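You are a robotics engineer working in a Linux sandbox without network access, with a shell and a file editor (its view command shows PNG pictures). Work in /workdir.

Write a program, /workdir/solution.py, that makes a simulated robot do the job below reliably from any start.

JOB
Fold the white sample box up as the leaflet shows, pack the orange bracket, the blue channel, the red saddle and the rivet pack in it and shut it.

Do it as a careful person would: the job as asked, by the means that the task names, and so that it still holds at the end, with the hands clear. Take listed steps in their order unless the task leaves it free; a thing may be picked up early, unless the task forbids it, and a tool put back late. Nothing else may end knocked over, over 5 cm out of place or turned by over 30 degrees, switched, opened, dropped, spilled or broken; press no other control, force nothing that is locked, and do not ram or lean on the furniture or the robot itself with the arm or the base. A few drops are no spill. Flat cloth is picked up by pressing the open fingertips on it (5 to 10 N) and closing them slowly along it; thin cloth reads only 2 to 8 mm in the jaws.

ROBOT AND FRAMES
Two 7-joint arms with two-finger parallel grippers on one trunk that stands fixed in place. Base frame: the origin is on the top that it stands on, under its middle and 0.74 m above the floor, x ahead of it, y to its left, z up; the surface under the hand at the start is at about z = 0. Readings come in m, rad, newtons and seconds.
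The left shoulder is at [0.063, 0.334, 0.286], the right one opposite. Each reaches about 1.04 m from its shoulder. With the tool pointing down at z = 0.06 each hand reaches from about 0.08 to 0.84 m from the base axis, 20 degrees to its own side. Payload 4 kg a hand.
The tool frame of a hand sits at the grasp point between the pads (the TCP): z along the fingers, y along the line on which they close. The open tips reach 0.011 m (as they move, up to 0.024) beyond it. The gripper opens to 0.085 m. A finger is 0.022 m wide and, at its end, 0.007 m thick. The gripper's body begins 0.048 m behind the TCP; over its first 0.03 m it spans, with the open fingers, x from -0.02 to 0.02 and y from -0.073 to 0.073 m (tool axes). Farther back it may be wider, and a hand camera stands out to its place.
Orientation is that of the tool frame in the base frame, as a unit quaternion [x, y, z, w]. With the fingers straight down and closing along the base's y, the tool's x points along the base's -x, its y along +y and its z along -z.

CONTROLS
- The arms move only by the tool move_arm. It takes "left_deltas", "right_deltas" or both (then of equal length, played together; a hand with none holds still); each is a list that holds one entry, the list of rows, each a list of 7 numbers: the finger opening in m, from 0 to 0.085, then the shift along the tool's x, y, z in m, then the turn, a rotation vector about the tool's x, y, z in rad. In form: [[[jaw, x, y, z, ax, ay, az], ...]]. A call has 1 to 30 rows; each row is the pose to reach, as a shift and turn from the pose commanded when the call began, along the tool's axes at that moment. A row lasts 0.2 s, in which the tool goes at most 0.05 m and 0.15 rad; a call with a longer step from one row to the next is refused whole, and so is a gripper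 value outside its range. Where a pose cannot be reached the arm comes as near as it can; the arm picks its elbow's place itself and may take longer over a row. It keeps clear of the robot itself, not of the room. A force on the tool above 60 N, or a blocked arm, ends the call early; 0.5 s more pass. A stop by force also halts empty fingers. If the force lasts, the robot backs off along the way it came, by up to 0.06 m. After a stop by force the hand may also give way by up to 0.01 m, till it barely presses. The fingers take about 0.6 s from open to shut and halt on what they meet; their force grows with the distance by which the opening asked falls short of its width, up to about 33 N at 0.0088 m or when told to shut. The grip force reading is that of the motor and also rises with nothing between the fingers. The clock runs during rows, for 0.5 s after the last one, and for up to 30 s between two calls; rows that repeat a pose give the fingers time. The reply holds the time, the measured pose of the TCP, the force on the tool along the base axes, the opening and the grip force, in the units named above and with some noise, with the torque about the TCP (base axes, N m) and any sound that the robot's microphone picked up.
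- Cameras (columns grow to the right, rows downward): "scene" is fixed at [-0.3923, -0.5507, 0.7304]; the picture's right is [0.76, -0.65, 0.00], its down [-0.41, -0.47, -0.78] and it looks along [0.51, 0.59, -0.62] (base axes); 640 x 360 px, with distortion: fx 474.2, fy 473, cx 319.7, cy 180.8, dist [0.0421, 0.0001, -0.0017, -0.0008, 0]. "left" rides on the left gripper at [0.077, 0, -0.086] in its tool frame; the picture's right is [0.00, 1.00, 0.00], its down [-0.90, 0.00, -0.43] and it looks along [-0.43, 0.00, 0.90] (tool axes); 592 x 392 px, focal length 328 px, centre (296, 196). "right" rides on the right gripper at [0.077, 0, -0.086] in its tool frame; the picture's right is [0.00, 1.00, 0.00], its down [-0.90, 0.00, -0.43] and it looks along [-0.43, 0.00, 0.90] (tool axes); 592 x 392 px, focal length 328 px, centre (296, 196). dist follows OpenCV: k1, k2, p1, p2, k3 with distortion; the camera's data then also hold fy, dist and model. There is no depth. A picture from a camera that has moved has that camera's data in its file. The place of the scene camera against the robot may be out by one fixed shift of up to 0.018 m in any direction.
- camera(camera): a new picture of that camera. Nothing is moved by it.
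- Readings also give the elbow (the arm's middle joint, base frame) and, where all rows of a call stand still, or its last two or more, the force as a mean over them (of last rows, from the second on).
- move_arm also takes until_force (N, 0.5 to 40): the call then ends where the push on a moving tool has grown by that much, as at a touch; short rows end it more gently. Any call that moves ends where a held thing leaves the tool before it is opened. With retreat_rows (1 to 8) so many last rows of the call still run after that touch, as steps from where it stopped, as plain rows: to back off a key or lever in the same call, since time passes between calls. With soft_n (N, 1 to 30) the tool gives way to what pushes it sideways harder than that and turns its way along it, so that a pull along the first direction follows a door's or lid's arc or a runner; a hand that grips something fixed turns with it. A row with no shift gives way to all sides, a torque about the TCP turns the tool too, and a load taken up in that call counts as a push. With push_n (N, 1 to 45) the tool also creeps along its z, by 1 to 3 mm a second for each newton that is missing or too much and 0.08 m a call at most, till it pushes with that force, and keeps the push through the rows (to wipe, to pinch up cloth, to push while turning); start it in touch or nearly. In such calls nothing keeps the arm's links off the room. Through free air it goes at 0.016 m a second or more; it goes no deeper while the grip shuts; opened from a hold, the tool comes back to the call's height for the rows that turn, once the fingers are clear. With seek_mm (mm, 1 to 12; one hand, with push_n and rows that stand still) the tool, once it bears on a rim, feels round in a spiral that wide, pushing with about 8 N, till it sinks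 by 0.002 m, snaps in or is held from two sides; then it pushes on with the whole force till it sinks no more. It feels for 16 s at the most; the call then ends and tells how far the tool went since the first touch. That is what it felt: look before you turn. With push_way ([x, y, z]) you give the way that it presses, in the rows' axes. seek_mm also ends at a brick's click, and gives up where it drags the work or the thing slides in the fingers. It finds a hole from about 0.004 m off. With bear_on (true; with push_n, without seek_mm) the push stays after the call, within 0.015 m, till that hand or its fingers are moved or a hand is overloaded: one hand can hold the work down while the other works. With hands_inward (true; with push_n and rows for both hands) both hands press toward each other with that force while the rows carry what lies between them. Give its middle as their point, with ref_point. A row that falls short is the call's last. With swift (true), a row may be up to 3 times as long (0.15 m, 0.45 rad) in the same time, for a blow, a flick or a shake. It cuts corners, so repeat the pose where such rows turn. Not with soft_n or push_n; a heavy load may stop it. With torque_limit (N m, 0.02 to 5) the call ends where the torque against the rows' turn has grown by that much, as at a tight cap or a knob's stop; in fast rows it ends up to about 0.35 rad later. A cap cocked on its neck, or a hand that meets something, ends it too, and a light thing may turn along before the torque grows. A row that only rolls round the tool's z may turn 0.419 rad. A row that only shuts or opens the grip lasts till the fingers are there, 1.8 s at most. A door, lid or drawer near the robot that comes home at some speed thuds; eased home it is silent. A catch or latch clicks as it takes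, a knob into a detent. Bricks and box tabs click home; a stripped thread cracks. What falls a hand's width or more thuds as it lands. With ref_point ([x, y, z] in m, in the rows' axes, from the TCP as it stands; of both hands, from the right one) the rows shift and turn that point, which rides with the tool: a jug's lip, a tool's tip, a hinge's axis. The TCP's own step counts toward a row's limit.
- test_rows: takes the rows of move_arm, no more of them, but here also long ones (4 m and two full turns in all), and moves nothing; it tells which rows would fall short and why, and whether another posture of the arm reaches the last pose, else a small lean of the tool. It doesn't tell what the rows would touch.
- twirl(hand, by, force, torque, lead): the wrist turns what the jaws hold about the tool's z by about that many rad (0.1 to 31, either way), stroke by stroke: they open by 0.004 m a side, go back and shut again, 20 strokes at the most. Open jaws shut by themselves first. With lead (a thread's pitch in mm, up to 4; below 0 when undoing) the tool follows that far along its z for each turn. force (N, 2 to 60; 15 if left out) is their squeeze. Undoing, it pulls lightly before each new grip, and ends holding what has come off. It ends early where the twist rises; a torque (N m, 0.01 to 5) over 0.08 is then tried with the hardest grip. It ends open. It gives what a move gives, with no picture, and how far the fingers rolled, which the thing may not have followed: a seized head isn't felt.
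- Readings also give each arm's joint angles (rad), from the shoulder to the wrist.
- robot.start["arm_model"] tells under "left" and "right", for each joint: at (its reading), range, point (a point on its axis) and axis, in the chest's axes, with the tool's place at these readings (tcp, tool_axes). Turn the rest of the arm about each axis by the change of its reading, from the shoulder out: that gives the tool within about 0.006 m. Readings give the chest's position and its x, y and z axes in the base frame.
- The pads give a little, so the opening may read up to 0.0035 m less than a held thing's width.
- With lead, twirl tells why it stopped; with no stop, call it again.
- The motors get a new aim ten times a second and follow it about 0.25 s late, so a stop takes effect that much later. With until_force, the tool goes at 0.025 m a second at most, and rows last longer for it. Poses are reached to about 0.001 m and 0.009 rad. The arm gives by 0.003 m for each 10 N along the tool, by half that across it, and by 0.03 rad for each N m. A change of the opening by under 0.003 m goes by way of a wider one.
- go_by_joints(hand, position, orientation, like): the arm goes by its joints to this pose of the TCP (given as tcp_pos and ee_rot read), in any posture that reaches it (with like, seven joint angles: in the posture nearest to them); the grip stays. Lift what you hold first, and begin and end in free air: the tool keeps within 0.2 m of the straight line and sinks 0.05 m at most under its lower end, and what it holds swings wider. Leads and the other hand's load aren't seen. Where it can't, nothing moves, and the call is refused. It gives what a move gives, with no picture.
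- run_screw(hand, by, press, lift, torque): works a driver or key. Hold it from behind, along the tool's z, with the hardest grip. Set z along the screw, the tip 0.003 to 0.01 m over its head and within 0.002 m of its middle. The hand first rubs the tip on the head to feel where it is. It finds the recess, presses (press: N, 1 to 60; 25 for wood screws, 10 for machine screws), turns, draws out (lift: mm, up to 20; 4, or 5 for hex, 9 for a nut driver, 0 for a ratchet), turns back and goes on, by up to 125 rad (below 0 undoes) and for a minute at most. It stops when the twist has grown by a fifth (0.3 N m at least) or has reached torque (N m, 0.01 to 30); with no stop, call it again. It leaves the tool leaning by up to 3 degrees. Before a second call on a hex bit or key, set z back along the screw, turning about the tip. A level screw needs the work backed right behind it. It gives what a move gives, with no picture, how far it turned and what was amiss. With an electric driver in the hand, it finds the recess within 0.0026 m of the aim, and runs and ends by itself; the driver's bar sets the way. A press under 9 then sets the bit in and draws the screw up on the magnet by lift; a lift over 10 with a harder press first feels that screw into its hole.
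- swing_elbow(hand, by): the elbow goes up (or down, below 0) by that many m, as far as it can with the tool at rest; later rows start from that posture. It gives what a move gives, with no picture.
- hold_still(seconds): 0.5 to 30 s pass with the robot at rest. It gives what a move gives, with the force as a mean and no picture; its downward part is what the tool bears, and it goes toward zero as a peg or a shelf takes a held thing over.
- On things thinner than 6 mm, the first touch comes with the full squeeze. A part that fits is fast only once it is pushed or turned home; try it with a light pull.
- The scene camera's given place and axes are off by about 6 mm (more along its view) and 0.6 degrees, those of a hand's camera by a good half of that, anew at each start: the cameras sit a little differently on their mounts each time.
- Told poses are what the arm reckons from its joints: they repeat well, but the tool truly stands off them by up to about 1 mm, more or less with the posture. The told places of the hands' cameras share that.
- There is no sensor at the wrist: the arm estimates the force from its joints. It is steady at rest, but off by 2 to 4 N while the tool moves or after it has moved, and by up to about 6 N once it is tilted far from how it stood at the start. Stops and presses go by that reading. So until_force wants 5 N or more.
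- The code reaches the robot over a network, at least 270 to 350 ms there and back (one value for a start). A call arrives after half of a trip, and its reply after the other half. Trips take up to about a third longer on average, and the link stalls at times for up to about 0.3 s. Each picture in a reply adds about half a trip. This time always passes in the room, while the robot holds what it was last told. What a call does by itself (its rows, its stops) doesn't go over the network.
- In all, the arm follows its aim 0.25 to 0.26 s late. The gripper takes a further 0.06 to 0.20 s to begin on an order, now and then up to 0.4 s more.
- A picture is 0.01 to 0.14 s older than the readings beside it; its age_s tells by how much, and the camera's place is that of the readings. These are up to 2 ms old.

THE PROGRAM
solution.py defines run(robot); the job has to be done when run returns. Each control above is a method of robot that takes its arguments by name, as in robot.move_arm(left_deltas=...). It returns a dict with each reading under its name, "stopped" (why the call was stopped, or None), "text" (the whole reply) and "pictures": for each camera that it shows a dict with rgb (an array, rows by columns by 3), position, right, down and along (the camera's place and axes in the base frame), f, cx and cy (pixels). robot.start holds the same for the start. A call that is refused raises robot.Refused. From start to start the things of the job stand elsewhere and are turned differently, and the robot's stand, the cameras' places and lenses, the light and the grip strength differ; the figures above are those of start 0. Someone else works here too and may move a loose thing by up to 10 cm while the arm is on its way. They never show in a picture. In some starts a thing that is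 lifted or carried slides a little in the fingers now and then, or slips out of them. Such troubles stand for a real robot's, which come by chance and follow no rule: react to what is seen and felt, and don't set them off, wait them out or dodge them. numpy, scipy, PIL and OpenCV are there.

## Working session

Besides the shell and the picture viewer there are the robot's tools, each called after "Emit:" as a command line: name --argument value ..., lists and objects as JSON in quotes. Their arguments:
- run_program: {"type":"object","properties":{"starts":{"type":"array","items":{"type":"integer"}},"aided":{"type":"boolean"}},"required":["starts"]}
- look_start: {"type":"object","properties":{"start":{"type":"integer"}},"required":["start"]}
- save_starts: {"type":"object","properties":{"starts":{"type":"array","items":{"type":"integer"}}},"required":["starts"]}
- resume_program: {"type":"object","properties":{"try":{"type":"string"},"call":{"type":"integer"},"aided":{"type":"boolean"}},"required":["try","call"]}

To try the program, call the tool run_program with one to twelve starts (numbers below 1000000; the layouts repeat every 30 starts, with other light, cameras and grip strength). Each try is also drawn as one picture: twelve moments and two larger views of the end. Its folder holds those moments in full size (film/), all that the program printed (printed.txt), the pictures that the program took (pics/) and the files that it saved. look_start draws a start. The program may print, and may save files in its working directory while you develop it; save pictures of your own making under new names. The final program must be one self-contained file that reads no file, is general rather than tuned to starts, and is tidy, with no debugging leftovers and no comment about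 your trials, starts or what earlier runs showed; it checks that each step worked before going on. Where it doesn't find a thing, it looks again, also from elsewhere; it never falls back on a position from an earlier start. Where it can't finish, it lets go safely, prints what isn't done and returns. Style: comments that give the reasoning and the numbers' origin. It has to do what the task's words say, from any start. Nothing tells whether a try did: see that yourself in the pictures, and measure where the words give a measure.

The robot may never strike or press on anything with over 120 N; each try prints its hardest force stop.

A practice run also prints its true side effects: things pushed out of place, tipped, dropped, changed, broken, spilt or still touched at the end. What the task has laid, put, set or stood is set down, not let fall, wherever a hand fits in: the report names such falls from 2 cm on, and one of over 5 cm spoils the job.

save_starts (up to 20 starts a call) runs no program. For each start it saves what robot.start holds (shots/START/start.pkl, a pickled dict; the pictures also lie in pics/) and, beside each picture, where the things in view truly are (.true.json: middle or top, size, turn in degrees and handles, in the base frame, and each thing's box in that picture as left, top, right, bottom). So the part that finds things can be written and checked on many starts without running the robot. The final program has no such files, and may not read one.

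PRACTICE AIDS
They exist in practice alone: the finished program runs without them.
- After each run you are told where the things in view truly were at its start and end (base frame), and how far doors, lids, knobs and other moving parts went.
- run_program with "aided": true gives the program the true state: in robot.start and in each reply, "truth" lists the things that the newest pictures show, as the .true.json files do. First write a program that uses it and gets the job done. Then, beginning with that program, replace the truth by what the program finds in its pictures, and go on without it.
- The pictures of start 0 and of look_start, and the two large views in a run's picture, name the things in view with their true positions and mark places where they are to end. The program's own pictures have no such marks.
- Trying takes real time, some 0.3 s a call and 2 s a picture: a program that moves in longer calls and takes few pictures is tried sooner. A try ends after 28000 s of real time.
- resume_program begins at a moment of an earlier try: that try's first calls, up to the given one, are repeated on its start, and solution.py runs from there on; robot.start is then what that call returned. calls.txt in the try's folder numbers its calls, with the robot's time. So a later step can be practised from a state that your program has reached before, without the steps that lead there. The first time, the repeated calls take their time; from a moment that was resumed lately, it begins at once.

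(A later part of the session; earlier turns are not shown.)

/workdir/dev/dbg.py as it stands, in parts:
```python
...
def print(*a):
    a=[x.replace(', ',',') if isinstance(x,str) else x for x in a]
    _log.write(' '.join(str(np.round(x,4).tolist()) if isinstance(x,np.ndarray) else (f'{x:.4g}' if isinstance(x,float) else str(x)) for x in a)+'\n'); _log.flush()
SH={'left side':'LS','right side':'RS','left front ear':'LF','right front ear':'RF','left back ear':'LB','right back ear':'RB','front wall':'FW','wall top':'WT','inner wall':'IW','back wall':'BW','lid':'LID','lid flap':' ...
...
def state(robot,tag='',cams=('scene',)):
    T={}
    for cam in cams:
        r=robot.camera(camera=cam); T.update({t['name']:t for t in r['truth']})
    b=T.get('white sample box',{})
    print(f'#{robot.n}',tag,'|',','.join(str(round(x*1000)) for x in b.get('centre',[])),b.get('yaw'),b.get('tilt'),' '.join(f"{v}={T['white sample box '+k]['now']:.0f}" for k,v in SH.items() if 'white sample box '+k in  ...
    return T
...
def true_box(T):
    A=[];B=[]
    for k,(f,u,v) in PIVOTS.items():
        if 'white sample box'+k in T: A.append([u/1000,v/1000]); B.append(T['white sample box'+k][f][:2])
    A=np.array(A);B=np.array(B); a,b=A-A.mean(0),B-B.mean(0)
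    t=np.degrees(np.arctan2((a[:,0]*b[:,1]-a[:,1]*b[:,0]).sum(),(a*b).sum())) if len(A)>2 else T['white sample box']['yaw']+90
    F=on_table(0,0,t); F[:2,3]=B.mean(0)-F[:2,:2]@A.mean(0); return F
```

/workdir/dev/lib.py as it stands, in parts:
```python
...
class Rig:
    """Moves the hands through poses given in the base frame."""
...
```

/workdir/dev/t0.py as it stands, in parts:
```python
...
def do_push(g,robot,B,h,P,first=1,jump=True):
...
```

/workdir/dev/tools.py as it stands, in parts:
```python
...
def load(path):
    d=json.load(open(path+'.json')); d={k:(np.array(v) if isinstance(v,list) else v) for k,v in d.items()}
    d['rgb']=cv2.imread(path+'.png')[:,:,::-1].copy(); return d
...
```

```bash
cd /workdir && cat dev/src/10_head.py dev/src/20_arm.py dev/src/30_rig.py
```

```text
"""Folds the white sample box as its leaflet shows, packs the four parts and shuts it."""
import itertools

import cv2
import numpy as np
from scipy.optimize import least_squares
from scipy.spatial.transform import Rotation

HANDS = ("left", "right")
UP = np.array([0.0, 0.0, 1.0])
MM = 0.001


class Trouble(Exception):
    """A step did not go as planned; the text says what is amiss."""


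# ---------------------------------------------------------------- geometry

def unit(v):
    v = np.asarray(v, float)
    return v / np.linalg.norm(v, axis=-1, keepdims=True)


def sind(degrees):
    return np.sin(np.radians(degrees))


def cosd(degrees):
    return np.cos(np.radians(degrees))


def wrap(angle, period=360):
    """The angle nearest to zero that is the same but for whole periods."""
    return (angle + period / 2) % period - period / 2


def pose(place=(0, 0, 0), axes=np.eye(3)):
    out = np.eye(4)
    out[:3, :3], out[:3, 3] = axes, place
    return out


def turn(axis, degrees, about=(0, 0, 0)):
    """The rigid motion that turns about a line."""
    axes = Rotation.from_rotvec(unit(axis) * np.radians(degrees)).as_matrix()
    return pose(about - axes @ np.asarray(about, float), axes)


def on_table(x, y, degrees):
    return pose((x, y, 0)) @ turn(UP, degrees)


def heading(frame):
    return np.degrees(np.arctan2(frame[1, 0], frame[0, 0]))


def apply(frame, points):
    return np.asarray(points, float) @ frame[:3, :3].T + frame[:3, 3]


def raised(frame, height):
    return pose(UP * height) @ frame


def between(a, b, step, step_rad):
    """Evenly spaced poses after a up to b, none farther apart than the given steps."""
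    spin = Rotation.from_matrix(a[:3, :3].T @ b[:3, :3]).as_rotvec()
    shift = b[:3, 3] - a[:3, 3]
    n = int(max(np.linalg.norm(shift) / step, np.linalg.norm(spin) / step_rad)) + 1
    return [pose(a[:3, 3] + shift * k / n, a[:3, :3] @ Rotation.from_rotvec(spin * k / n).as_matrix())
            for k in range(1, n + 1)]


# ---------------------------------------------------------------- the robot's body

OPEN = 0.085


def tip_length(jaw):
    """How far the fingertips reach beyond the TCP.

    They ride on parallel links of 57.5 mm, which gives the stated 0.011 m open and 0.024 m shut.
    """
    return np.sqrt(0.0575 ** 2 - (jaw / 2 - 0.0055) ** 2) - 0.033


def beads(a, b, radius, count):
    """A rod as a row of balls (x, y, z, radius)."""
    return np.column_stack([np.linspace(a, b, count), np.full(count, radius)])


# The hand, in the tool frame, and the camera mast between the arms, as
# balls; both are measured from side views.
HAND_BALLS = MM * np.vstack([
    [[0, 0, 8, 16], [0, 0, -20, 22], [0, 45, -55, 24], [0, -45, -55, 24], [0, 0, -70, 26],
     [82, 0, -97, 22], [-40, 0, -100, 22], [55, 22, -152, 30], [55, -22, -152, 30]],
    beads((0, 0, -125), (0, 0, -265), 39, 5)])
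MAST_BALLS = MM * np.vstack([
    [[5, 0, 30, 50], [52, 14, 108, 24], [52, -14, 108, 24]],
    beads((5, 0, 118), (-140, 0, 720), 22, 16), [[-120, 0, 840, 80]]])


def gap(a, b):
    """The least distance between two sets of balls; leading axes are broadcast."""
    a, b = a.astype(np.float32), b.astype(np.float32)
    square = ((a[..., :3] ** 2).sum(-1)[..., None] + (b[..., :3] ** 2).sum(-1)[..., None, :]
              - 2 * a[..., :3] @ np.swapaxes(b[..., :3], -1, -2))
    return (np.sqrt(np.abs(square)) - a[..., 3, None] - b[..., None, :, 3]).min((-1, -2))


def finger_corners(jaw=0.0):
    """The corners of both fingers' ends in the tool frame: the pads and their thicker backing."""
    return np.array([[x, side * (jaw / 2 + y), tip_length(jaw) - back] for x in (-0.011, 0.011) for side in (-1, 1)
                     for y, back in ((0.0065, 0), (0.012, 0.006))])


def hand_axes(camera_way, lean=(0, 0)):
    """Tool axes, pointing down: the camera faces camera_way, then the wrist leans toward x and y (degrees)."""
    upright = turn(UP, camera_way)[:3, :3] * [1, -1, -1]
    return Rotation.from_rotvec(np.radians([-lean[1], lean[0], 0])).as_matrix() @ upright


def tip_at(place, axes, jaw=0.0):
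    """The tool pose with the fingertips' middle over a place and their lowest corner at its height."""
    offset = axes[:, 2] * tip_length(jaw)
    offset[2] = (finger_corners(jaw) @ axes[2]).min()
    return pose(place - offset, axes)


class Arm:
    """One arm as shoulder, elbow and wrist. The links' side offsets of about 0.01 m are left out."""

    SWIVELS = np.array([-40, -20, 0, 20, 40])      # degrees of elbow swing from straight up
    MOUNT = np.array([-1, -1, 1])                  # the hand sits on the last joint by half a turn

    def __init__(self, model, chest):
        points = np.array(model["point"]) + chest
        self.low, self.high = np.array(model["range"]).T
        self.low[[1, 5]] = 0       # a straight shoulder or wrist is singular, so count it as an end
        self.shoulder = np.array([*points[0, :2], points[1, 2]])
        self.upper = np.linalg.norm(points[3] - points[1])
        self.fore = np.linalg.norm(points[5] - points[3])
        self.hand = np.linalg.norm(np.array(model["tcp"]) + chest - points[5])
        # The joints are z-y-z-y-z-y-z; the rolling ones count the other way on the right arm.
        side = -np.sign(model["axis"][0][2])
        self.signs = np.array([-side, 1, side, 1, side, 1, side])
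        self.foot = beads((*self.shoulder[:2], 0.04), self.shoulder, 0.052, 6)

    def postures(self, tools):
        """Joint angles for each swivel (first axis) and pose (second axis)."""
        swivels = np.radians(np.repeat(self.SWIVELS, len(tools)))[:, None]
        tools = np.tile(tools, (len(self.SWIVELS), 1, 1))
        line = tools[:, :3, 3] - self.hand * tools[:, :3, 2] - self.shoulder
        bend = ((line ** 2).sum(1) - self.upper ** 2 - self.fore ** 2) / (2 * self.upper * self.fore)
        bend, line = np.arccos(np.clip(bend, -1, 1))[:, None], unit(line)
        hinge = Rotation.from_rotvec(line * swivels).apply(unit(np.cross(UP, line)))
        rise = np.arctan2(self.fore * np.sin(bend), self.upper + self.fore * np.cos(bend))
        upper = Rotation.from_rotvec(-hinge * rise).apply(line)
        shoulder = Rotation.from_matrix(np.stack([np.cross(hinge, upper), hinge, upper], 2))
        wrist = (shoulder * Rotation.from_euler("Y", bend)).inv() * Rotation.from_matrix(tools[:, :3, :3] * self.MOUNT)
        q = np.hstack([shoulder.as_euler("ZYZ"), bend, wrist.as_euler("ZYZ")]) * self.signs
        return q.reshape(len(self.SWIVELS), -1, 7)

    def leeway(self, q):
        """How far the joint nearest to one of its ends is from it, in rad.

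        The elbow counts fourfold: its angle is fixed by the pose, so it does not wander.
        """
        return (np.minimum(q - self.low, self.high - q) * [1, 2, 1, 4, 1, 1, 1]).min(-1)

    def balls(self, q):
        """The hand and the links as balls, for any array of postures."""
        angles = np.reshape(q, (-1, 7)) * self.signs
        upper = Rotation.from_euler("ZYZ", angles[:, :3])
        fore = upper * Rotation.from_euler("Y", angles[:, 3:4])
        axes = (fore * Rotation.from_euler("ZYZ", angles[:, 4:])).as_matrix() * self.MOUNT
        elbow = self.shoulder + upper.apply(UP * self.upper)
        wrist = elbow + fore.apply(UP * self.fore)
        hand = wrist[:, None] + (HAND_BALLS[:, :3] + UP * self.hand) @ axes.transpose(0, 2, 1)
        links = np.vstack([np.linspace(wrist, elbow, 6), np.linspace(elbow, self.shoulder, 7)[1:]])
        places = np.concatenate([hand, links.transpose(1, 0, 2)], 1)
        radii = np.broadcast_to(np.r_[HAND_BALLS[:, 3], np.full(12, 0.052)], places.shape[:2])
        return np.dstack([places, radii]).reshape(*np.shape(q)[:-1], -1, 4)


# ---------------------------------------------------------------- moving the hands

FAST, EASY, SLOW = 0.045, 0.012, 0.003      # m per row of 0.2 s
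AMPLE = 0.03                                # m of room round an arm that needs no more thought


def other(hand):
    return HANDS[1 - HANDS.index(hand)]


class Rig:
    """Moves the hands through poses given in the base frame."""

    def __init__(self, robot):
        self.robot = robot
        self.now = robot.start
        chest = np.array(robot.start["chest position"])
        self.arms = {h: Arm(robot.start["arm_model"][h], chest) for h in HANDS}
        self.aim = {h: self.tool(h) for h in HANDS}
        self.jaw = {h: float(np.clip(self.width(h), 0, OPEN)) for h in HANDS}
        self.room = np.array([[0.0, 0.0, -9.0, 0.0]])      # balls for what stands on the table
        self.clicks = 0

    def tool(self, hand):
        return pose(self.now[hand + "_tcp_pos"], Rotation.from_quat(self.now[hand + "_ee_rot"]).as_matrix())

    def joints(self, hand):
        return np.array(self.now[hand + "_joint angles"])

    def force(self, hand):
        return np.array(self.now[hand + "_ft_force"])

    def width(self, hand):
        return self.now[hand + "_width"]

    def wait(self, seconds):
        self.now = self.robot.hold_still(seconds=seconds)

    def play(self, paths, **options):
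        """Runs rows of (pose, jaw), a list for each moving hand; tells whether a touch ended them."""
        count = max(len(path) for path in paths.values())
        paths = {h: path + path[-1:] * (count - len(path)) for h, path in paths.items()}
        first = 0
        while first < count:
            rows = {h: self.rows(h, path[first:first + 30]) for h, path in paths.items()}
            n = min(len(r) for r in rows.values())
            self.now = self.robot.move_arm(**{h + "_deltas": [r[:n]] for h, r in rows.items()}, **options)
            first += n
            for h, path in paths.items():
                self.aim[h], self.jaw[h] = path[first - 1]
            short = "out of reach" in self.now["text"]
            if short or self.now["stopped"]:
                # The robot then counts its next rows from where the hand has got to.
                for h in paths:
                    self.aim[h] = self.tool(h)
                if short or "until_force" not in options:
                    raise Trouble(self.now["stopped"] or "a pose is out of reach")
                return True
        return False

    def rows(self, hand, path):
        """The first part of a path as rows, as far as a rotation vector tells its turn clearly."""
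        rows = []
        for tool, jaw in path:
            step = np.linalg.inv(self.aim[hand]) @ tool
            spin = Rotation.from_matrix(step[:3, :3]).as_rotvec()
            if np.linalg.norm(spin) > 2.9:
                break
            rows.append([float(jaw), *step[:3, 3].tolist(), *spin.tolist()])
        return rows

    def path(self, hand, stroke):
        """Rows through a stroke: a list of (pose, jaw, m per row)."""
        rows, last, last_jaw = [], self.aim[hand], self.jaw[hand]
        for tool, jaw, pace in stroke:
            leg = between(last, tool, pace, min(0.14, pace * 15))
            rows += zip(leg, np.linspace(last_jaw, jaw, len(leg) + 1)[1:])
            last, last_jaw = tool, jaw
        return rows

    def move(self, hand, stroke, **options):
        return self.play({hand: self.path(hand, stroke)}, **options)

    def grip(self, hand, jaw):
        self.play({hand: [(self.aim[hand], jaw)] * 3})

    def clearance(self, hand, balls):
        """The room between an arm and the mast, the arms' feet and what stands around."""
        fixed = np.vstack([MAST_BALLS, self.arms[other(hand)].foot, self.room])
        return np.minimum(gap(balls, fixed), gap(balls[..., :len(HAND_BALLS), :], self.arms[hand].foot))

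    def rate(self, hand, runs):
        """Rates equally long runs of poses: for each its ease, its postures and the balls it sweeps.

        Ease is 0 at the very limit and 1 with 0.4 rad to the joints' ends and 30 mm of room.
        """
        arm, runs = self.arms[hand], np.asarray(runs)
        q = arm.postures(runs.reshape(-1, 4, 4)).reshape(-1, *runs.shape[:2], 7)
        ease = np.minimum(arm.leeway(q).min(2) / 0.4, 1)
        ease[np.abs(np.diff(q, axis=2)).max((2, 3), initial=0) > 3] = -1      # a joint would pass its end
        best = (ease - np.abs(arm.SWIVELS)[:, None] / 500).argmax(0), np.arange(len(runs))
        balls = arm.balls(q[best])
        ease = np.minimum(ease[best], self.clearance(hand, balls).min(1) / AMPLE)
        return ease, q[best], balls.reshape(len(runs), -1, 4)

    def rest(self, hand):
        """A pose and posture out of the way: high, in front of the arm's own shoulder."""
        side = np.sign(self.arms[hand].shoulder[1])
        tool = tip_at(np.array([0.38, 0.36 * side, 0.22]), hand_axes(0))
        return tool, self.rate(hand, [[tool]])[1][0, 0]

    def way_room(self, moves, floor):
        """The least room on the way through (hand, (pose, posture)) moves made by the joints."""
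        q, room = {h: self.joints(h) for h in HANDS}, np.inf
        for hand, (_, goal) in moves:
            balls = self.arms[hand].balls(np.linspace(q[hand], goal, 16)[1:])
            still = self.arms[other(hand)].balls(q[other(hand)])
            room = min(room, self.clearance(hand, balls).min(), gap(balls, still).min(),
                       (balls[..., 2] - balls[..., 3]).min() - floor)
            q[hand] = goal
        return room

    def travel(self, goals, floor):
        """Takes hands to their (pose, posture) above the height floor, making way for each other."""
        plans = [list(order) for order in itertools.permutations(goals.items())]
        detours = [[(h, self.rest(h)) for h in order] for n in (0, 1, 2) for order in itertools.permutations(HANDS, n)]
        plan = max((detour + plan for detour in detours for plan in plans),
                   key=lambda moves: min(self.way_room(moves, floor), 0.015) - 0.002 * len(moves))
        for hand, (tool, like) in plan:
            self.jump(hand, tool, like)

    def jump(self, hand, tool, like):
        """Goes by the joints to a pose in free air; that also makes the aim exactly known."""
        try:
            self.now = self.robot.go_by_joints(hand=hand, position=tool[:3, 3].tolist(), like=like.tolist(),
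                                               orientation=Rotation.from_matrix(tool[:3, :3]).as_quat().tolist())
        except self.robot.Refused as why:
            raise Trouble(f"the {hand} arm finds no way: {why}") from None
        self.aim[hand] = self.tool(hand) if self.now["stopped"] else tool
        if self.now["stopped"]:
            raise Trouble(self.now["stopped"])
```

```bash
cd /workdir && cat dev/src/40_box.py dev/src/50_strokes.py dev/dbg.py dev/t0.py dev/t.py; cat dev/build.sh dev/last.sh dev/mont.py
```

```text
# ---------------------------------------------------------------- the box
HALF = 1.5
EAR_AT = 55.7


# ---------------------------------------------------------------- strokes
# A stroke is a list of (tool pose, jaw, pace). Those below are given in a crease's frame: origin
# on the table under the crease, x outward over the flat panel, z up; lengths are in mm.

def face_at(x, y, z, axes):
    """The shut fingers with their inward-facing side at x and their lowest corner at z."""
    tool = tip_at(MM * np.array([x, y, z]), axes)
    tool[0, 3] += MM * x - apply(tool, finger_corners()[::2])[:, 0].min()
    return tool


def bite(axes, y, length, start, end, squeeze):
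    """Presses the fingers' narrow side on a panel's edge and carries it up from start to end degrees.

    The fingers are too blunt to get under the card, so friction has to lift it. The arm gives
    about 0.5 mm for each newton, so a squeeze of 6.5 mm makes the 12 N that a flat edge needs;
    the steeper the panel, the less it takes.
    """
    def edge(angle):
        return length * cosd(angle) + HALF * sind(angle) - squeeze * np.interp(angle, (25, 60), (1, 0.2))
    stroke = [(face_at(length + 5, y, 6, axes), 0, EASY), (face_at(length + 5, y, -0.6, axes), 0, SLOW),
              (face_at(edge(start), y, -0.4, axes), 0, SLOW), (face_at(edge(start), y, -0.4, axes), 0, SLOW)]
    return stroke + [(face_at(edge(a), y, length * (sind(a) - sind(start)), axes), 0, SLOW)
                     for a in np.linspace(start, end, int((end - start) * length / 160) + 1)[1:]]


def press_over(axes, y, radius, angles):
    """Leads the fingers' lower edge over the back of a panel that is past upright."""
    return [(face_at(radius * cosd(a) + HALF * sind(a), y, HALF + radius * sind(a) - HALF * cosd(a), axes), 0, SLOW)
            for a in angles]


def ear_sweep(axes, end, side_angle, angles):
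    """Leads the shut fingers round an ear's crease, on its outer face, in its side wall's frame."""
    wall = turn((0, -1, 0), side_angle, (0, 0, HALF * MM))
    stroke = []
    for angle in angles:
        ear = wall @ turn((end, 0, 0), angle, MM * np.array([0, end * EAR_AT, HALF]))
        point, inward = apply(ear, MM * np.array([12, end * (EAR_AT + 32), 0])), ear[:3, 2]
        tool = tip_at(point, axes)
        # A leaning finger meets the ear's upper edge, 20 mm higher, before its tip touches.
        corners = apply(tool, np.vstack([finger_corners(), finger_corners()[1::2] - UP * 0.014]))
        tool[:3, 3] -= inward * ((corners - point) @ inward).max()
        stroke.append((tool, 0, 2 * SLOW))
    return stroke


# ---- dev only
import json,pickle,time as _time
_log=open('log.txt','w')
def print(*a):
    a=[x.replace(', ',',') if isinstance(x,str) else x for x in a]
    _log.write(' '.join(str(np.round(x,4).tolist()) if isinstance(x,np.ndarray) else (f'{x:.4g}' if isinstance(x,float) else str(x)) for x in a)+'\n'); _log.flush()
SH={'left side':'LS','right side':'RS','left front ear':'LF','right front ear':'RF','left back ear':'LB','right back ear':'RB','front wall':'FW','wall top':'WT','inner wall':'IW','back wall':'BW','lid':'LID','lid flap':'FL','left lid wing':'LW','right lid wing':'RW'}
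TRUTH={}
class Spy:
    def __init__(s,r): s.r=r; s.start=r.start; s.Refused=r.Refused; s.n=0; s.pics=[]; s.last=None
    def __getattr__(s,name):
        def f(**kw):
            s.n+=1
            r=getattr(s.r,name)(**kw)
            if name=='camera':
                s.pics.append((s.n,kw['camera'],r['pictures'][kw['camera']],r.get('truth'),getattr(s,'last',None)))
                for t in r.get('truth') or []: TRUTH[t['name']]=t
            elif name!='test_rows':
                s.last={k:v for k,v in r.items() if k not in('pictures','text','truth')}
                ex=[l for l in r['text'].split('\n') if not l.startswith(('left_','right_','chest','time','stops so far')) and 'joints allow' not in l]
                if name=='go_by_joints':
                    d=np.abs(np.array(kw['like'])-r[kw['hand']+'_joint angles']).max()
                    if d>0.3: print('   POSTURE',kw['hand'],np.round(kw['like'],2),r[kw['hand']+'_joint angles'])
                if ex: print(f'   [{s.n} {name}]',' / '.join(ex)[:400])
            return r
        return f
def state(robot,tag='',cams=('scene',)):
    T={}
    for cam in cams:
        r=robot.camera(camera=cam); T.update({t['name']:t for t in r['truth']})
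    b=T.get('white sample box',{})
    print(f'#{robot.n}',tag,'|',','.join(str(round(x*1000)) for x in b.get('centre',[])),b.get('yaw'),b.get('tilt'),' '.join(f"{v}={T['white sample box '+k]['now']:.0f}" for k,v in SH.items() if 'white sample box '+k in T and abs(T['white sample box '+k]['now'])>0.9))
    return T
def rep(g,tag,hands=HANDS):
    print('  ',tag,*[f"{h[0]} e={((g.tool(h)-g.aim[h])[:3,3]*1000).round(1).tolist()} F={g.force(h).tolist()} w={g.width(h)}" for h in hands])
def run(robot):
    robot=Spy(robot)
    if 'arm_model' not in robot.start: robot.start['arm_model']=ARM_MODEL
    for t in robot.start.get('truth') or []: TRUTH[t['name']]=t
    try: test(robot)
    except Exception:
        import traceback; print(traceback.format_exc()[-900:])
    finally: pickle.dump(robot.pics,open('pics.pkl','wb'))
ARM_MODEL={'left': {'at': [0.62308, 0.49323, -0.02653, 1.39015, 0.01326, 1.25873, 2.49111], 'range': [[-3.05433, 3.05433], [-2.19911, 2.19911], [-3.05433, 3.05433], [0.03491, 2.53073], [-3.05433, 3.05433], [-2.04204, 2.04204], [-3.05433, 3.05433]], 'point': [[0.06, 0.33, -0.1283], [0.0631, 0.3344, 0.0], [0.1477, 0.2814, 0.1853], [0.2248, 0.2182, 0.3707], [0.3788, 0.093, 0.3068], [0.4589, 0.0318, 0.2742], [0.4587, 0.0317, 0.1068]], 'axis': [[0.0, 0.0, -1.0], [0.5836, 0.812, 0.0], [0.3844, -0.2763, 0.8808], [0.6024, 0.7981, -0.0126], [0.7572, -0.5764, -0.3072], [0.6057, 0.7957, 0.0001], [-0.0001, 0.0003, -1.0]], 'slides': [False, False, False, False, False, False, False], 'tcp': [0.4587, 0.0317, -0.0353], 'tool_axes': [[-1.0, 0.0002, 0.0001], [0.0002, 1.0, 0.0003], [-0.0001, 0.0003, -1.0]]}, 'right': {'at': [-0.88244, 0.7477, -1.61111, 1.72892, 0.75136, 1.48248, 2.31588], 'range': [[-3.05433, 3.05433], [-2.19911, 2.19911], [-3.05433, 3.05433], [0.03491, 2.53073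], [-3.05433, 3.05433], [-2.04204, 2.04204], [-3.05433, 3.05433]], 'point': [[0.06, -0.33, -0.1283], [0.0558, -0.3334, 0.0], [0.1418, -0.4479, 0.1543], [0.2295, -0.555, 0.3129], [0.3671, -0.3989, 0.2988], [0.4386, -0.3213, 0.2894], [0.4385, -0.3213, 0.1219]], 'axis': [[0.0, 0.0, 1.0], [0.7723, 0.6353, 0.0], [-0.432, 0.5251, -0.7332], [-0.4965, 0.5402, 0.6794], [-0.6754, -0.7321, 0.0885], [-0.735, 0.6781, -0.0007], [-0.0003, 0.0007, 1.0]], 'slides': [False, False, False, False, False, False, False], 'tcp': [0.4385, -0.3214, -0.0201], 'tool_axes': [[-1.0, 0.0, -0.0003], [0.0, 1.0, -0.0007], [0.0003, -0.0007, -1.0]]}}
PIVOTS={'':('centre',0,0),' back wall':('pivot',59,0),' front wall':('pivot',-59,0),' left side':('pivot',0,96.5),' right side':('pivot',0,-96.5)}
def true_box(T):
    A=[];B=[]
    for k,(f,u,v) in PIVOTS.items():
        if 'white sample box'+k in T: A.append([u/1000,v/1000]); B.append(T['white sample box'+k][f][:2])
    A=np.array(A);B=np.array(B); a,b=A-A.mean(0),B-B.mean(0)
    t=np.degrees(np.arctan2((a[:,0]*b[:,1]-a[:,1]*b[:,0]).sum(),(a*b).sum())) if len(A)>2 else T['white sample box']['yaw']+90
    F=on_table(0,0,t); F[:2,3]=B.mean(0)-F[:2,:2]@A.mean(0); return F
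def crease(u,v,way): return on_table(u*MM,v*MM,way)
def placed(F,stroke): return [(F@t,j,p) for t,j,p in stroke]
def hover(tool,h): return raised(tool,max(0,h+0.03-tool[2,3]))
def keys(stroke,top,n=4):
    t=[stroke[i][0] for i in np.linspace(0,len(stroke)-1,n).astype(int)]
    return [hover(t[0],top)]+t+[hover(t[-1],top)]
def holds(spots,away):
    return [tip_at(MM*np.array([x,y,3.]),hand_axes(away+c,(l*cosd(away+a),l*sind(away+a)))) for l in (15,25,35) for x,y in spots for a in (0,-40,40,-80,80) for c in (0,-70,70)]
def pair(g,F,works,hs,top=0.09):
    W=F@np.array([keys(w,top) for w in works]); H=F@np.array([[hover(t,top),t] for t in hs])
    best=None
    for h in HANDS:
        e,q,b=g.rate(h,W); e2,q2,b2=g.rate(other(h),H)
        s=np.minimum(np.minimum(e[:,None],e2),gap(b[:,None],b2[None])/AMPLE)
        i,j=np.unravel_index((s-0.1*np.arange(len(e))[:,None]/len(e)-0.1*np.arange(len(e2))/len(e2)).argmax(),s.shape)
        val=s[i,j]-0.1*i/len(e)-0.1*j/len(e2)+(W[i,1,1,3]-H[j,1,1,3])*np.sign(g.arms[h].shoulder[1])*2
        if best is None or val>bv: bv=val; best=(s[i,j],h,i,H[j,1],{h:(W[i,0],q[i,0]),other(h):(H[j,0],q2[j,0])})
    print('pair',best[:3],best[3][:3,2])
    return best
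def press(g,h,touch,newtons):
    g.move(h,[(raised(touch,0.006),0,FAST/2)]); f0=g.force(h)[2]; depth=0.0105
    for k in range(3):
        g.move(h,[(raised(touch,-depth),0,SLOW)]); f=g.force(h)[2]-f0
        print('   press',depth,f,g.force(h))
        if f>newtons-6: return
        depth+=(newtons-f)*0.0003
def begin(g,F,works,hs,top=0.09):
    s,h,i,hold,goals=pair(g,F,works,hs,top)
    if s<0: raise Trouble('no plan')
    g.travel(goals,top-0.04)
    press(g,other(h),hold,25)
    return h,i
def leave(g,hands=HANDS,top=0.09):
    for h in hands: g.move(h,[(hover(g.aim[h],top),g.jaw[h],FAST/2)])
LEANS=[(0,0),(0,12),(0,-12),(-10,0),(-10,12),(-10,-12)]
def do_side(g,robot,B,s,wait):
    F=B@crease(0,96.5*s,90*s)
    opts=[(hand_axes(c,l),y) for l in LEANS for y in (0,) for c in (0,180)]
    last=lambda a,y:bite(a,y,39,16,90,3)+press_over(a,y,27,np.linspace(90,133,9))
    h,i=begin(g,F,[last(*o) for o in opts],holds([(-100,0)],180)); a,y=opts[i]
    for st in (bite(a,y,39,0,24,6.5),bite(a,y,39,6,44,4.5)):
        g.move(h,placed(F,st)); rep(g,'bite')
    g.move(h,placed(F,last(a,y))); g.wait(wait); rep(g,'over',[h]); state(robot,'over',[h])
    g.move(h,placed(F,press_over(a,y,27,np.linspace(133,90,5))+[(face_at(20,y,27,a),0,SLOW)]))
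    leave(g,[h,other(h)])
    return true_box(state(robot,'side done'))
def do_ear(g,robot,B,s,end,over,wait):
    F=B@crease(0,96.5*s,90*s)
    opts=[hand_axes(c,l) for l in [(0,0),(0,12),(0,-12),(-12,0),(12,0)] for c in range(0,360,45)]
    st=lambda a:ear_sweep(a,end,80,np.linspace(-20,over,18))
    h,i=begin(g,F,[st(o) for o in opts],holds([(-140,0),(-140,25),(-140,-25)],180)); a=opts[i]
    s0=placed(F,st(a)); g.move(h,[(s0[0][0],0,EASY)]+s0); g.wait(wait); rep(g,'ear',[h]); state(robot,f'ear over {over} {wait}',[other(h),'scene'])
    g.move(h,s0[:7:-1])
    leave(g,[h,other(h)])
    return true_box(state(robot,'ear done'))
def brief(robot,g,tag,h,cams=('scene',)):
    T=state(robot,f"{tag} e={((g.tool(h)-g.aim[h])[:3,3]*1000).round(1).tolist()} F={g.force(h).tolist()} w={g.width(h)}",cams); return T
def arc(a,R,angles,pace=SLOW): return [(face_at(R*cosd(t),0,R*sind(t)-0.4,a),0,pace) for t in angles]
def lift(g,robot,h,F,a,L,end,sq=6.0):
    g.move(h,placed(F,[(face_at(L+6,0,6,a),0,2*EASY),(face_at(L+6,0,-0.6,a),0,SLOW),(face_at(L-sq,0,-0.4,a),0,SLOW)]))
    e=(np.linalg.inv(F)@g.tool(h)-np.linalg.inv(F)@g.aim[h])[:3,3]/MM
    R=L-sq+e[0]-sq; print('   edge',L-sq+e[0],e,g.force(h))
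    g.move(h,placed(F,arc(a,R,np.linspace(0,end,int(end*R/57/3.5)+2),2*SLOW))); brief(robot,g,'bite',h)
def do_side(g,robot,B,s,wait,over=150):
    F=B@crease(0,96.5*s,90*s)
    opts=[hand_axes(c,l) for l in LEANS for c in (0,180)]
    last=lambda a:bite(a,0,39,16,90,3)+press_over(a,0,27,np.linspace(90,over,10))
    h,i=begin(g,F,[last(o) for o in opts],holds([(-100,0)],180)); a=opts[i]
    lift(g,robot,h,F,a,39,55)
    st=last(a); g.move(h,placed(F,[(face_at(44,0,20,a),0,EASY)])); state(robot,'rest')
    g.move(h,placed(F,[(t,j,2*SLOW) for t,j,p in st])); g.wait(wait); brief(robot,g,'over',h,[h])
    g.move(h,placed(F,[(face_at(-15,0,35,a),0,EASY),(face_at(20,0,35,a),0,EASY)]))
    leave(g,[h,other(h)])
    return true_box(state(robot,'side done'))
def do_ear(g,robot,B,s,end,over,wait):
    F=B@crease(0,96.5*s,90*s)
    opts=[hand_axes(c,l) for l in [(0,0),(0,12),(0,-12),(-12,0),(12,0)] for c in range(0,360,45)]
    st=lambda a:ear_sweep(a,end,85,np.linspace(-45,over,18))
    h,i=begin(g,F,[st(o) for o in opts],holds([(-140,0),(-140,25),(-140,-25)],180)); a=opts[i]
    s0=placed(F,st(a)); g.move(h,[(s0[0][0],0,2*EASY)]+[(t,j,EASY) for t,j,p in s0]); g.wait(wait); brief(robot,g,f'ear over {over} {wait}',h,[other(h)])
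    g.move(h,[(t,j,EASY) for t,j,p in s0[:9:-1]])
    leave(g,[h,other(h)])
    return true_box(state(robot,'ear done'))
def across(c,x,z,jaw,l=0,y=0,pace=2*SLOW,ly=0):
    ax=hand_axes(c,(l,ly)); return (pose(MM*np.array([x,y,z])-ax[:,2]*tip_length(jaw*MM),ax),jaw*MM,pace)
def solo(g,h,F,works,top=0.09,jump=True):
    W=F@np.array([keys(w,top,6) for w in works]); e,q,b=g.rate(h,W)
    s=np.minimum(e,gap(b,g.arms[other(h)].balls(g.joints(other(h))))/AMPLE); i=s.argmax(); print('solo',h,e.round(2),s.round(2))
    if jump: g.jump(h,W[i,0],q[i,0])
    return i
def do_side(g,robot,B,s,wait,over=150):
    F=B@crease(0,96.5*s,90*s)
    opts=[hand_axes(c,l) for l in LEANS[:3] for c in (0,180)]
    T=lambda a,x,z:(tip_at(MM*np.array([x,0,z]),a),0,2*SLOW)
    last=lambda a:bite(a,0,39,16,90,3)+press_over(a,0,32,np.linspace(90,125,5))+[T(a,39*cosd(over)+3,39*sind(over)+2.8-2.8)]
    h,i=begin(g,F,[last(o) for o in opts],holds([(-110,0)],180)); a=opts[i]
    lift(g,robot,h,F,a,39,55)
    st=last(a); g.move(h,placed(F,[(face_at(44,0,20,a),0,EASY)]+[(t,j,2*SLOW) for t,j,p in st])); g.wait(wait); brief(robot,g,'over',h,[other(h)])
    g.move(h,placed(F,[(t,j,2*SLOW) for t,j,p in press_over(a,0,30,np.linspace(142,65,8))]))
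    leave(g,[h,other(h)])
    return true_box(state(robot,'side done'))
def ear_low(yaw,end,angles,side=82,r=36,h=5.5,tilt=(0,0)):
    out=[]
    for an in angles:
        wall=turn((0,-1,0),np.interp(an,(70,130),(side,90)),(0,0,HALF*MM))
        ear=wall@turn((end,0,0),an,MM*np.array([0,end*EAR_AT,HALF]))
        p,inward=apply(ear,MM*np.array([h,end*(EAR_AT+r),0])),ear[:3,2]
        p[2]=max(p[2],0.007)
        ax=hand_axes(yaw+end*15,-7*inward[:2]+tilt)
        tool=tip_at(p,ax); tool[:3,3]-=inward*[1,1,0]*((apply(tool,finger_corners())-p)@inward).max()
        out.append((tool,0,EASY))
    return out
def do_ear(g,robot,B,s,end,over,wait,nudge=False):
    F=B@crease(0,96.5*s,90*s); an=np.linspace(-36,over,19)
    opts=[(y,t) for t in ((0,0),(0,-9),(0,9),(-6,-9),(-6,9)) for y in (0,180,30,-30,150,210)]
    h,i=begin(g,F,[ear_low(o,end,an,tilt=t) for o,t in opts],holds([(-120,0),(-120,25),(-120,-25)],180)); a,t=opts[i]
    s0=placed(F,ear_low(a,end,an,tilt=t)); s0=[(s0[0][0],0,2*EASY)]+s0
    g.move(h,s0)
    g.wait(wait); brief(robot,g,f'ear over {over} {wait}',h,[other(h)])
    back=ear_low(a,end,np.linspace(over,65,9),90,tilt=t)
    if nudge:
        ax=hand_axes(a,t); back+=[(face_at(12,end*82,25,ax),0,EASY),(face_at(12,end*40,25,ax),0,EASY),(face_at(-0.5,end*40,25,ax),0,SLOW),(face_at(12,end*40,25,ax),0,SLOW)]
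    g.move(h,placed(F,back))
    leave(g,[h,other(h)])
    return true_box(state(robot,'ear done'))
def do_front(g,robot,B):
    F=B@crease(-59,0,180)
    opts=[hand_axes(c,l) for l in LEANS[:1] for c in (0,180)]
    work=lambda a:bite(a,0,83,0,24,6.5)+[(face_at(-30,0,50,a),0,SLOW)]
    h,i=begin(g,F,[work(a) for a in opts],holds([(-98,0)],180),top=0.11); a=opts[i]
    lift(g,robot,h,F,a,83.5,50,5.8)
    g.move(h,placed(F,[(face_at(90,0,15,a),0,EASY)]))
    g.move(h,placed(F,[(face_at(83*cosd(an)-2 if an<70 else 72*cosd(an),0,83*sind(an)-11,a),0,2*SLOW) for an in (20,30,40,50,60,75,90)])); g.wait(2); brief(robot,g,'90',h)
    g.move(h,placed(F,[(face_at(70,0,60,a),0,EASY),(face_at(70,0,100,a),0,EASY)])); brief(robot,g,'rest',h)
    return h
def do_crimp(g,robot,B,h):
    F=B@crease(-59,0,180)
    crimp=lambda c:[across(c,52,75,36),across(c,52,40,36),across(c,44,38,18),across(c,38,35,4),across(c,38,35,0),across(c,40,25,0,-12)]
    c=(90,-90)[solo(g,h,F,[crimp(c) for c in (90,-90)],0.1)]
    g.move(h,placed(F,crimp(c))); brief(robot,g,f'crimp',h,[h])
    g.move(h,placed(F,[across(c,33,39,0),across(c,33,40,20),across(c,33,85,30)])); brief(robot,g,'rest',h,[h])
def do_push(g,robot,B,h,P,first=1,jump=True):
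    F=B@crease(-59,0,180)
    st=lambda c:[across(c,x,z,0,l) for x,z,l in P]
    c=(0,180)[solo(g,h,F,[st(c) for c in (0,180)],0.1,jump)]
    g.move(h,placed(F,st(c)[:first]))
    for k in range(first,len(P)):
        g.move(h,placed(F,[st(c)[k]])); brief(robot,g,f'{P[k]}',h,[other(h)])
        if np.linalg.norm(g.force(h))>40: break
def test(robot):
    g=Rig(robot); B=true_box(state(robot)); h='right'
    for k in ('left back ear','right back ear'): SH.pop(k)
    do_push(g,robot,B,h,[(81,100,0),(81,58,0),(50,62,0),(12,70,5),(2,69,5),(-8,64,5),(-15,56,5),(-20,46,3),(-24,37,0),(-26,29,0),(-27,21,0),(-26,14,0),(-23,9,0),(-19,8,0),(-14,8,0),(-9,8,0)],4,False)
#!/bin/bash
cd /workdir; cat dev/src/*.py > dev/lib.py
if [ -n "$1" ]; then cat dev/lib.py dev/dbg.py "$@" > solution.py; else cp dev/lib.py solution.py; fi
python3 -m py_compile solution.py
#!/bin/bash
date; d=$(ls -d /workdir/runs/* | tail -1); echo $d; cat $d/log.txt
import pickle,numpy as np,cv2,sys,glob
d=sorted(glob.glob('/workdir/runs/'+sys.argv[1]+'*'))[-1]; want=[int(a) for a in sys.argv[2:]]
p=pickle.load(open(d+'/pics.pkl','rb')); ims=[]
for x in p:
    if x[0] in want or not want:
        im=np.zeros((392,640,3),np.uint8); r=x[2]['rgb'][:,:,::-1]; im[:r.shape[0],:r.shape[1]]=r
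        cv2.putText(im,str(x[0]),(5,25),0,0.8,(0,255,255),2); ims.append(im)
n=2 if len(ims)<=4 else 3 if len(ims)<=9 else 4
if len(ims)==1:n=1
while len(ims)%n: ims.append(ims[0]*0)
im=np.vstack([np.hstack(ims[i:i+n]) for i in range(0,len(ims),n)])
if n>2: im=cv2.resize(im,None,fx=2.2/n,fy=2.2/n,interpolation=cv2.INTER_AREA)
cv2.imwrite('/workdir/v/a.png',im)
```

View /workdir/start0/pics/000_scene.png

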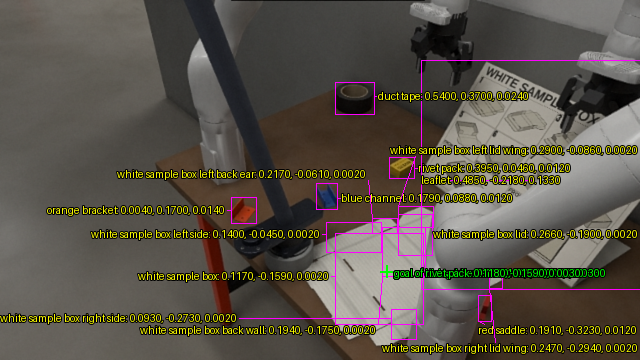

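```bash
cd /workdir && ls runs | tail -8 && ls v && cat runs/031_start3/log.txt | cut -c1-220 && sed -n 85,105p runs/030_start3/calls.txt | cut -c1-150
```

```text
024_start3
025_start3
026_start3
027_start3
028_start3
029_start3
030_start3
031_start3
a.png
b.png
c.png
m0.png
m1.png
m2.png
m3.png
m4.png
#1  | 255,-23,1 82 0 LS=86 RS=85 LF=86 LB=90 RB=91 FW=47 WT=1 IW=1
solo right [1.0, 1.0] [0.75, -0.1]
#4 (2,69,5) e=[1.2,0.3,-0.3] F=[6.2,-1.4,0.1] w=0.0 | 255,-23,2 82 0 LS=85 LF=93 RF=93 FW=91 WT=10 IW=8
#6 (-8,64,5) e=[2.8,-0.0,1.3] F=[7.7,-1.2,1.9] w=0.0 | 255,-23,1 82 0 LS=84 LF=112 RF=110 FW=92 WT=22 IW=12
#8 (-15,56,5) e=[1.0,0.0,1.8] F=[4.0,-2.1,5.3] w=0.0 | 255,-23,1 82 0 LS=84 LF=112 RF=110 FW=92 WT=43 IW=12
#10 (-20,46,3) e=[0.3,0.7,2.1] F=[5.4,-0.6,4.7] w=0.0 | 255,-23,1 82 0 LS=84 LF=111 RF=110 FW=92 WT=66 IW=12
#12 (-24,37,0) e=[2.9,0.4,6.2] F=[7.0,-4.3,14.3] w=0.0 | 255,-23,1 82 0 LS=85 LF=110 RF=109 FW=92 WT=73 IW=16
#14 (-26,29,0) e=[4.6,0.3,13.5] F=[8.8,-6.9,30.2] w=0.0 | 255,-23,1 82 0 LS=86 LF=110 RF=109 FW=92 WT=76 IW=14
#16 (-27,21,0) e=[5.0,0.2,19.0] F=[3.9,-10.8,45.6] w=0.0 | 255,-23,1 82 0 LS=90 LF=112 RF=112 FW=92 WT=91
85 245.6 s go_by_joints
86 247.4 s move_arm
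87 249.5 s move_arm
88 252.7 s move_arm
89 257.9 s move_arm
90 258.3 s camera
91 260.3 s move_arm
92 265.8 s move_arm
93 268.7 s hold_still
94 269.1 s camera
95 272.2 s move_arm
96 272.6 s camera
97 278.1 s go_by_joints
98 287.9 s move_arm
99 288.4 s camera
100 292.4 s move_arm
101 292.8 s camera
102 297.8 s go_by_joints
103 301.8 s move_arm
104 303.3 s move_arm
105 303.7 s camera
```

```bash
cd /workdir && python3 - <<'E'
import pickle
for r in ('030','031'):
    p=pickle.load(open(f'runs/{r}_start3/pics.pkl','rb')); print(r,[(x[0],x[1]) for x in p])
E
tail -22 runs/030_start3/log.txt | cut -c1-200; python3 dev/mont.py 031 4 8 12 16
```

```text
030 [(1, 'scene'), (8, 'left'), (12, 'scene'), (19, 'right'), (23, 'scene'), (30, 'right'), (34, 'scene'), (42, 'scene'), (46, 'scene'), (48, 'scene'), (51, 'right'), (53, 'right'), (57, 'left'), (59, 'left'), (61, 'left'), (63, 'left'), (65, 'left'), (67, 'left'), (69, 'left'), (71, 'left'), (73, 'left')]
031 [(1, 'scene'), (4, 'left'), (6, 'left'), (8, 'left'), (10, 'left'), (12, 'left'), (14, 'left'), (16, 'left')]
   press 0.0105 33.2 [-2.6, 3.7, 33.6]
#30 ear over 158 2 e=[0.3,-0.2,0.1] F=[0.0,-0.1,0.0] w=0.0 | 256,-22,1 82 0 LS=86 RS=82 LF=86 RF=156 LB=90 RB=91
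#34 ear done | 255,-23,2 82 0 LS=86 RS=85 LF=86 RF=90 LB=90 RB=91
pair (np.float64(0.5729604363441467), 'right', np.int64(0)) [0.4844, 0.3071, -0.8192]
   press 0.0105 19.1 [-3.8, 0.3, 18.3]
   edge 82.95 [5.2531, 0.0094, 1.2636] [10.0, -2.6, -0.5]
#42 bite e=[4.4,-0.5,2.6] F=[7.6,-1.4,2.3] w=0.0 | 255,-23,1 82 0 LS=86 LF=86 RF=90 FW=38 WT=12 IW=10
#46 90 e=[0.6,-0.3,0.3] F=[3.3,-0.7,-0.8] w=0.0 | 255,-23,1 82 0 LS=86 RS=85 LF=89 RF=90 FW=86 WT=6 IW=5
#48 rest e=[0.2,-0.1,0.8] F=[1.3,-0.4,-1.2] w=0.0 | 255,-23,1 82 0 LS=86 RS=85 LF=86 FW=47 WT=1 IW=1
solo right [1.0, 0.98] [1.0, 0.77]
#51 crimp e=[1.5,-0.0,2.5] F=[5.0,-0.3,6.0] w=0.0033 | 255,-23,1 82 0 LS=86 LF=86 RF=90 FW=14 WT=14 IW=73
#53 rest e=[-0.2,-0.3,-0.2] F=[0.8,-0.1,-0.3] w=0.03 | 255,-23,1 82 0 LS=86 LF=86 RF=90 FW=39 WT=4 IW=37
solo right [1.0, 1.0] [0.75, -0.1]
#57 (-13,51,4) e=[-0.4,-0.6,-0.3] F=[1.6,-1.1,-0.6] w=0.0 | 255,-23,1 82 0 LS=85 LF=86 RF=90 FW=38 WT=4 IW=37
#59 (-21,42,0) e=[0.1,-0.4,0.1] F=[1.9,-0.9,-1.1] w=0.0 | 255,-23,1 82 0 LS=85 LF=86 RF=90 FW=38 WT=4 IW=37
#61 (-25,33,0) e=[-0.2,0.0,0.2] F=[2.5,-0.6,0.1] w=0.0 | 255,-23,1 82 0 LS=85 LF=86 RF=90 FW=38 WT=4 IW=37
#63 (-27,26,0) e=[-0.1,0.0,-0.3] F=[0.7,0.6,0.8] w=0.0 | 255,-23,1 82 0 LS=85 LF=86 RF=90 FW=38 WT=4 IW=37
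#65 (-26,18,0) e=[0.6,-0.0,-0.0] F=[-1.0,0.6,0.1] w=0.0 | 255,-23,1 82 0 LS=85 RS=85 LF=86 RF=90 FW=38 WT=4 IW=37
#67 (-23,11,0) e=[0.6,-0.2,0.2] F=[-0.3,-1.2,1.6] w=0.0 | 256,-23,1 82 0 LS=85 RS=85 LF=86 RF=90 FW=38 WT=4 IW=37
#69 (-19,8,0) e=[-0.1,0.1,0.2] F=[0.5,-0.3,1.0] w=0.0 | 256,-23,1 82 0 LS=85 LF=86 RF=90 FW=38 WT=4 IW=37
#71 (-14,8,0) e=[0.1,-0.1,0.2] F=[0.7,0.4,0.2] w=0.0 | 256,-23,1 82 0 LS=85 LF=86 RF=90 FW=38 WT=4 IW=37
#73 (-9,8,0) e=[0.0,0.1,0.4] F=[0.4,0.2,-0.6] w=0.0 | 256,-23,1 82 0 LS=85 LF=86 RF=90 FW=38 WT=4 IW=37
```

View /workdir/v/a.png

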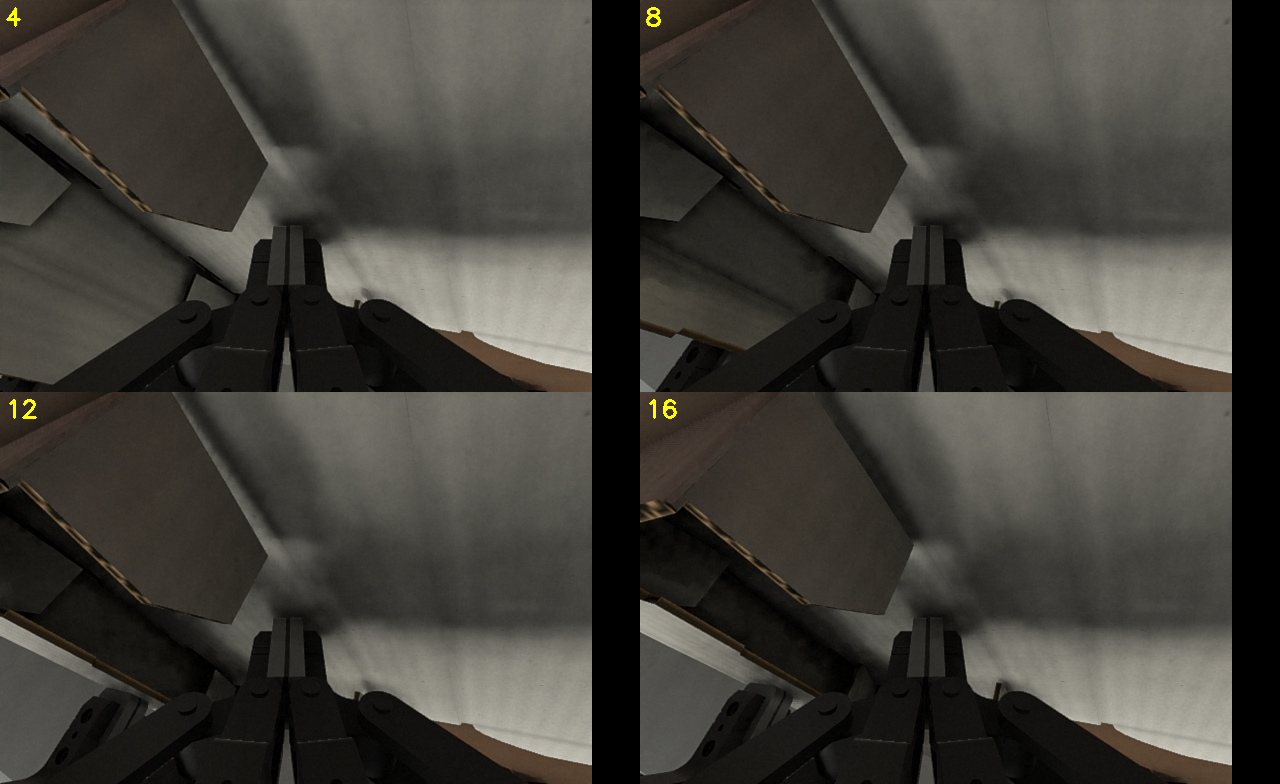

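```bash
cd /workdir && cat > dev/t.py <<'E'
def test(robot):
    g=Rig(robot); B=true_box(state(robot)); h='right'
    for k in ('left back ear','right back ear'): SH.pop(k)
    do_push(g,robot,B,h,[(38,95,12),(38,72,12),(35,60,12),(23,60,12),(8,62,8),(-7,62,4),(-20,57,0),(-28,50,0),(-30,43,0),(-30,35,0),(-28,27,-3),(-25,20,-6),(-21,15,-10),(-17,13,-10),(-13,12,-10)],2)
E
dev/build.sh dev/t0.py dev/t.py
```

```text
(no output)
```

Emit:
resume_program --try "030_start3" --call 100 --aided true

```text
start 3: the program ran to its end; ended at 323 s after 25 calls; force stops 0; side effects: pk box is still touched; pk box inner is still touched; picture: runs/032_start3/film.png
truly, at the start (base frame, m): white sample box middle [0.256, -0.02, 0.002], turned 83.0 degrees; orange bracket middle [0.185, -0.377, 0.014], turned -85.0 degrees; white sample box inside top [0.254, -0.02, 0.003], turned 83.0 degrees; blue channel middle [0.055, -0.24, 0.012], turned -4.0 degrees; red saddle middle [0.157, 0.201, 0.012], turned -139.0 degrees; rivet pack middle [0.337, -0.237, 0.012], turned 158.0 degrees; white sample box inner wall middle [0.379, -0.036, 0.002], turned to 0.0 degrees (shut 90.0, open 0.0); white sample box wall top middle [0.357, -0.033, 0.002], turned to -0.0 degrees (shut 90.0, open 0.0); white sample box front wall middle [0.334, -0.03, 0.002], turned to -0.0 degrees (shut 90.0, open 0.0); white sample box right front ear middle [0.35, 0.085, 0.002], turned to 0.0 degrees (shut 90.0, open 0.0); white sample box left front ear middle [0.32, -0.145, 0.002], turned to 0.0 degrees (shut 90.0, open 0.0); white sample box right side middle [0.271, 0.095, 0.002], turned to 0.0 degrees (shut 90.0, open 0.0); white sample box left side middle [0.241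, -0.135, 0.002], turned to 0.0 degrees (shut 90.0, open 0.0); white sample box back wall middle [0.178, -0.01, 0.002], turned to -0.0 degrees (shut 90.0, open 0.0); white sample box right back ear middle [0.193, 0.105, 0.002], turned to 0.0 degrees (shut 90.0, open 0.0); white sample box left back ear middle [0.163, -0.125, 0.002], turned to 0.0 degrees (shut 90.0, open 0.0)
truly, at the end (base frame, m): white sample box middle [0.257, -0.023, 0.001], turned 83.0 degrees; orange bracket middle [0.185, -0.377, 0.014], turned -85.0 degrees; white sample box inside top [0.255, -0.022, 0.003], turned 83.0 degrees; blue channel middle [0.055, -0.24, 0.012], turned -4.0 degrees; red saddle middle [0.157, 0.201, 0.012], turned -139.0 degrees; rivet pack middle [0.337, -0.237, 0.012], turned 158.0 degrees; white sample box inner wall middle [0.307, -0.029, 0.038], turned to 118.8 degrees (shut 90.0, open 0.0); white sample box back wall middle [0.179, -0.013, 0.002], turned to 0.2 degrees (shut 90.0, open 0.0); white sample box wall top middle [0.325, -0.031, 0.043], turned to 8.6 degrees (shut 90.0, open 0.0); white sample box front wall middle [0.32, -0.031, 0.021], turned to 77.2 degrees (shut 90.0, open 0.0); white sample box left back ear middle [0.192, -0.089, 0.021], turned to 90.0 degrees (shut 90.0, open 0.0); white sample box right back ear middle [0.212, 0.058, 0.021], turned to 90.7 degrees (shut 90.0, open 0.0); white sample box right front ear middle [0.322, 0.042, 0.021], turned to 88.7 degrees (shut 90.0, open 0.0); white sample box left front ear middle [0.304, -0.102, 0.021], turned to 88.7 degrees (shut 90.0, open 0.0); white sample box left side middle [0.245, -0.118, 0.021], turned to 90.2 degrees (shut 90.0, open 0.0); white sample box right side middle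 [0.269, 0.073, 0.021], turned to 90.2 degrees (shut 90.0, open 0.0)
truly, parts that move: white sample box inner wall turns from 90 (shut) to 0 (open) degrees: 0 at the start, 0 to 118.8 on the way, 118.8 at the end; white sample box wall top turns from 90 (shut) to 0 (open) degrees: -0 at the start, -0 to 14.2 on the way, 8.6 at the end; white sample box front wall turns from 90 (shut) to 0 (open) degrees: -0 at the start, -0 to 77.2 on the way, 77.2 at the end; white sample box right front ear turns from 90 (shut) to 0 (open) degrees: 0 at the start, 0 to 89.6 on the way, 88.7 at the end; white sample box left front ear turns from 90 (shut) to 0 (open) degrees: 0 at the start, 0 to 88.7 on the way, 88.7 at the end; white sample box right side turns from 90 (shut) to 0 (open) degrees: 0 at the start, 0 to 90.2 on the way, 90.2 at the end; white sample box left side turns from 90 (shut) to 0 (open) degrees: 0 at the start, 0 to 90.2 on the way, 90.2 at the end; white sample box back wall turns from 90 (shut) to 0 (open) degrees: -0 at the start, -0 to 0.2 on the way, 0.2 at the end
```

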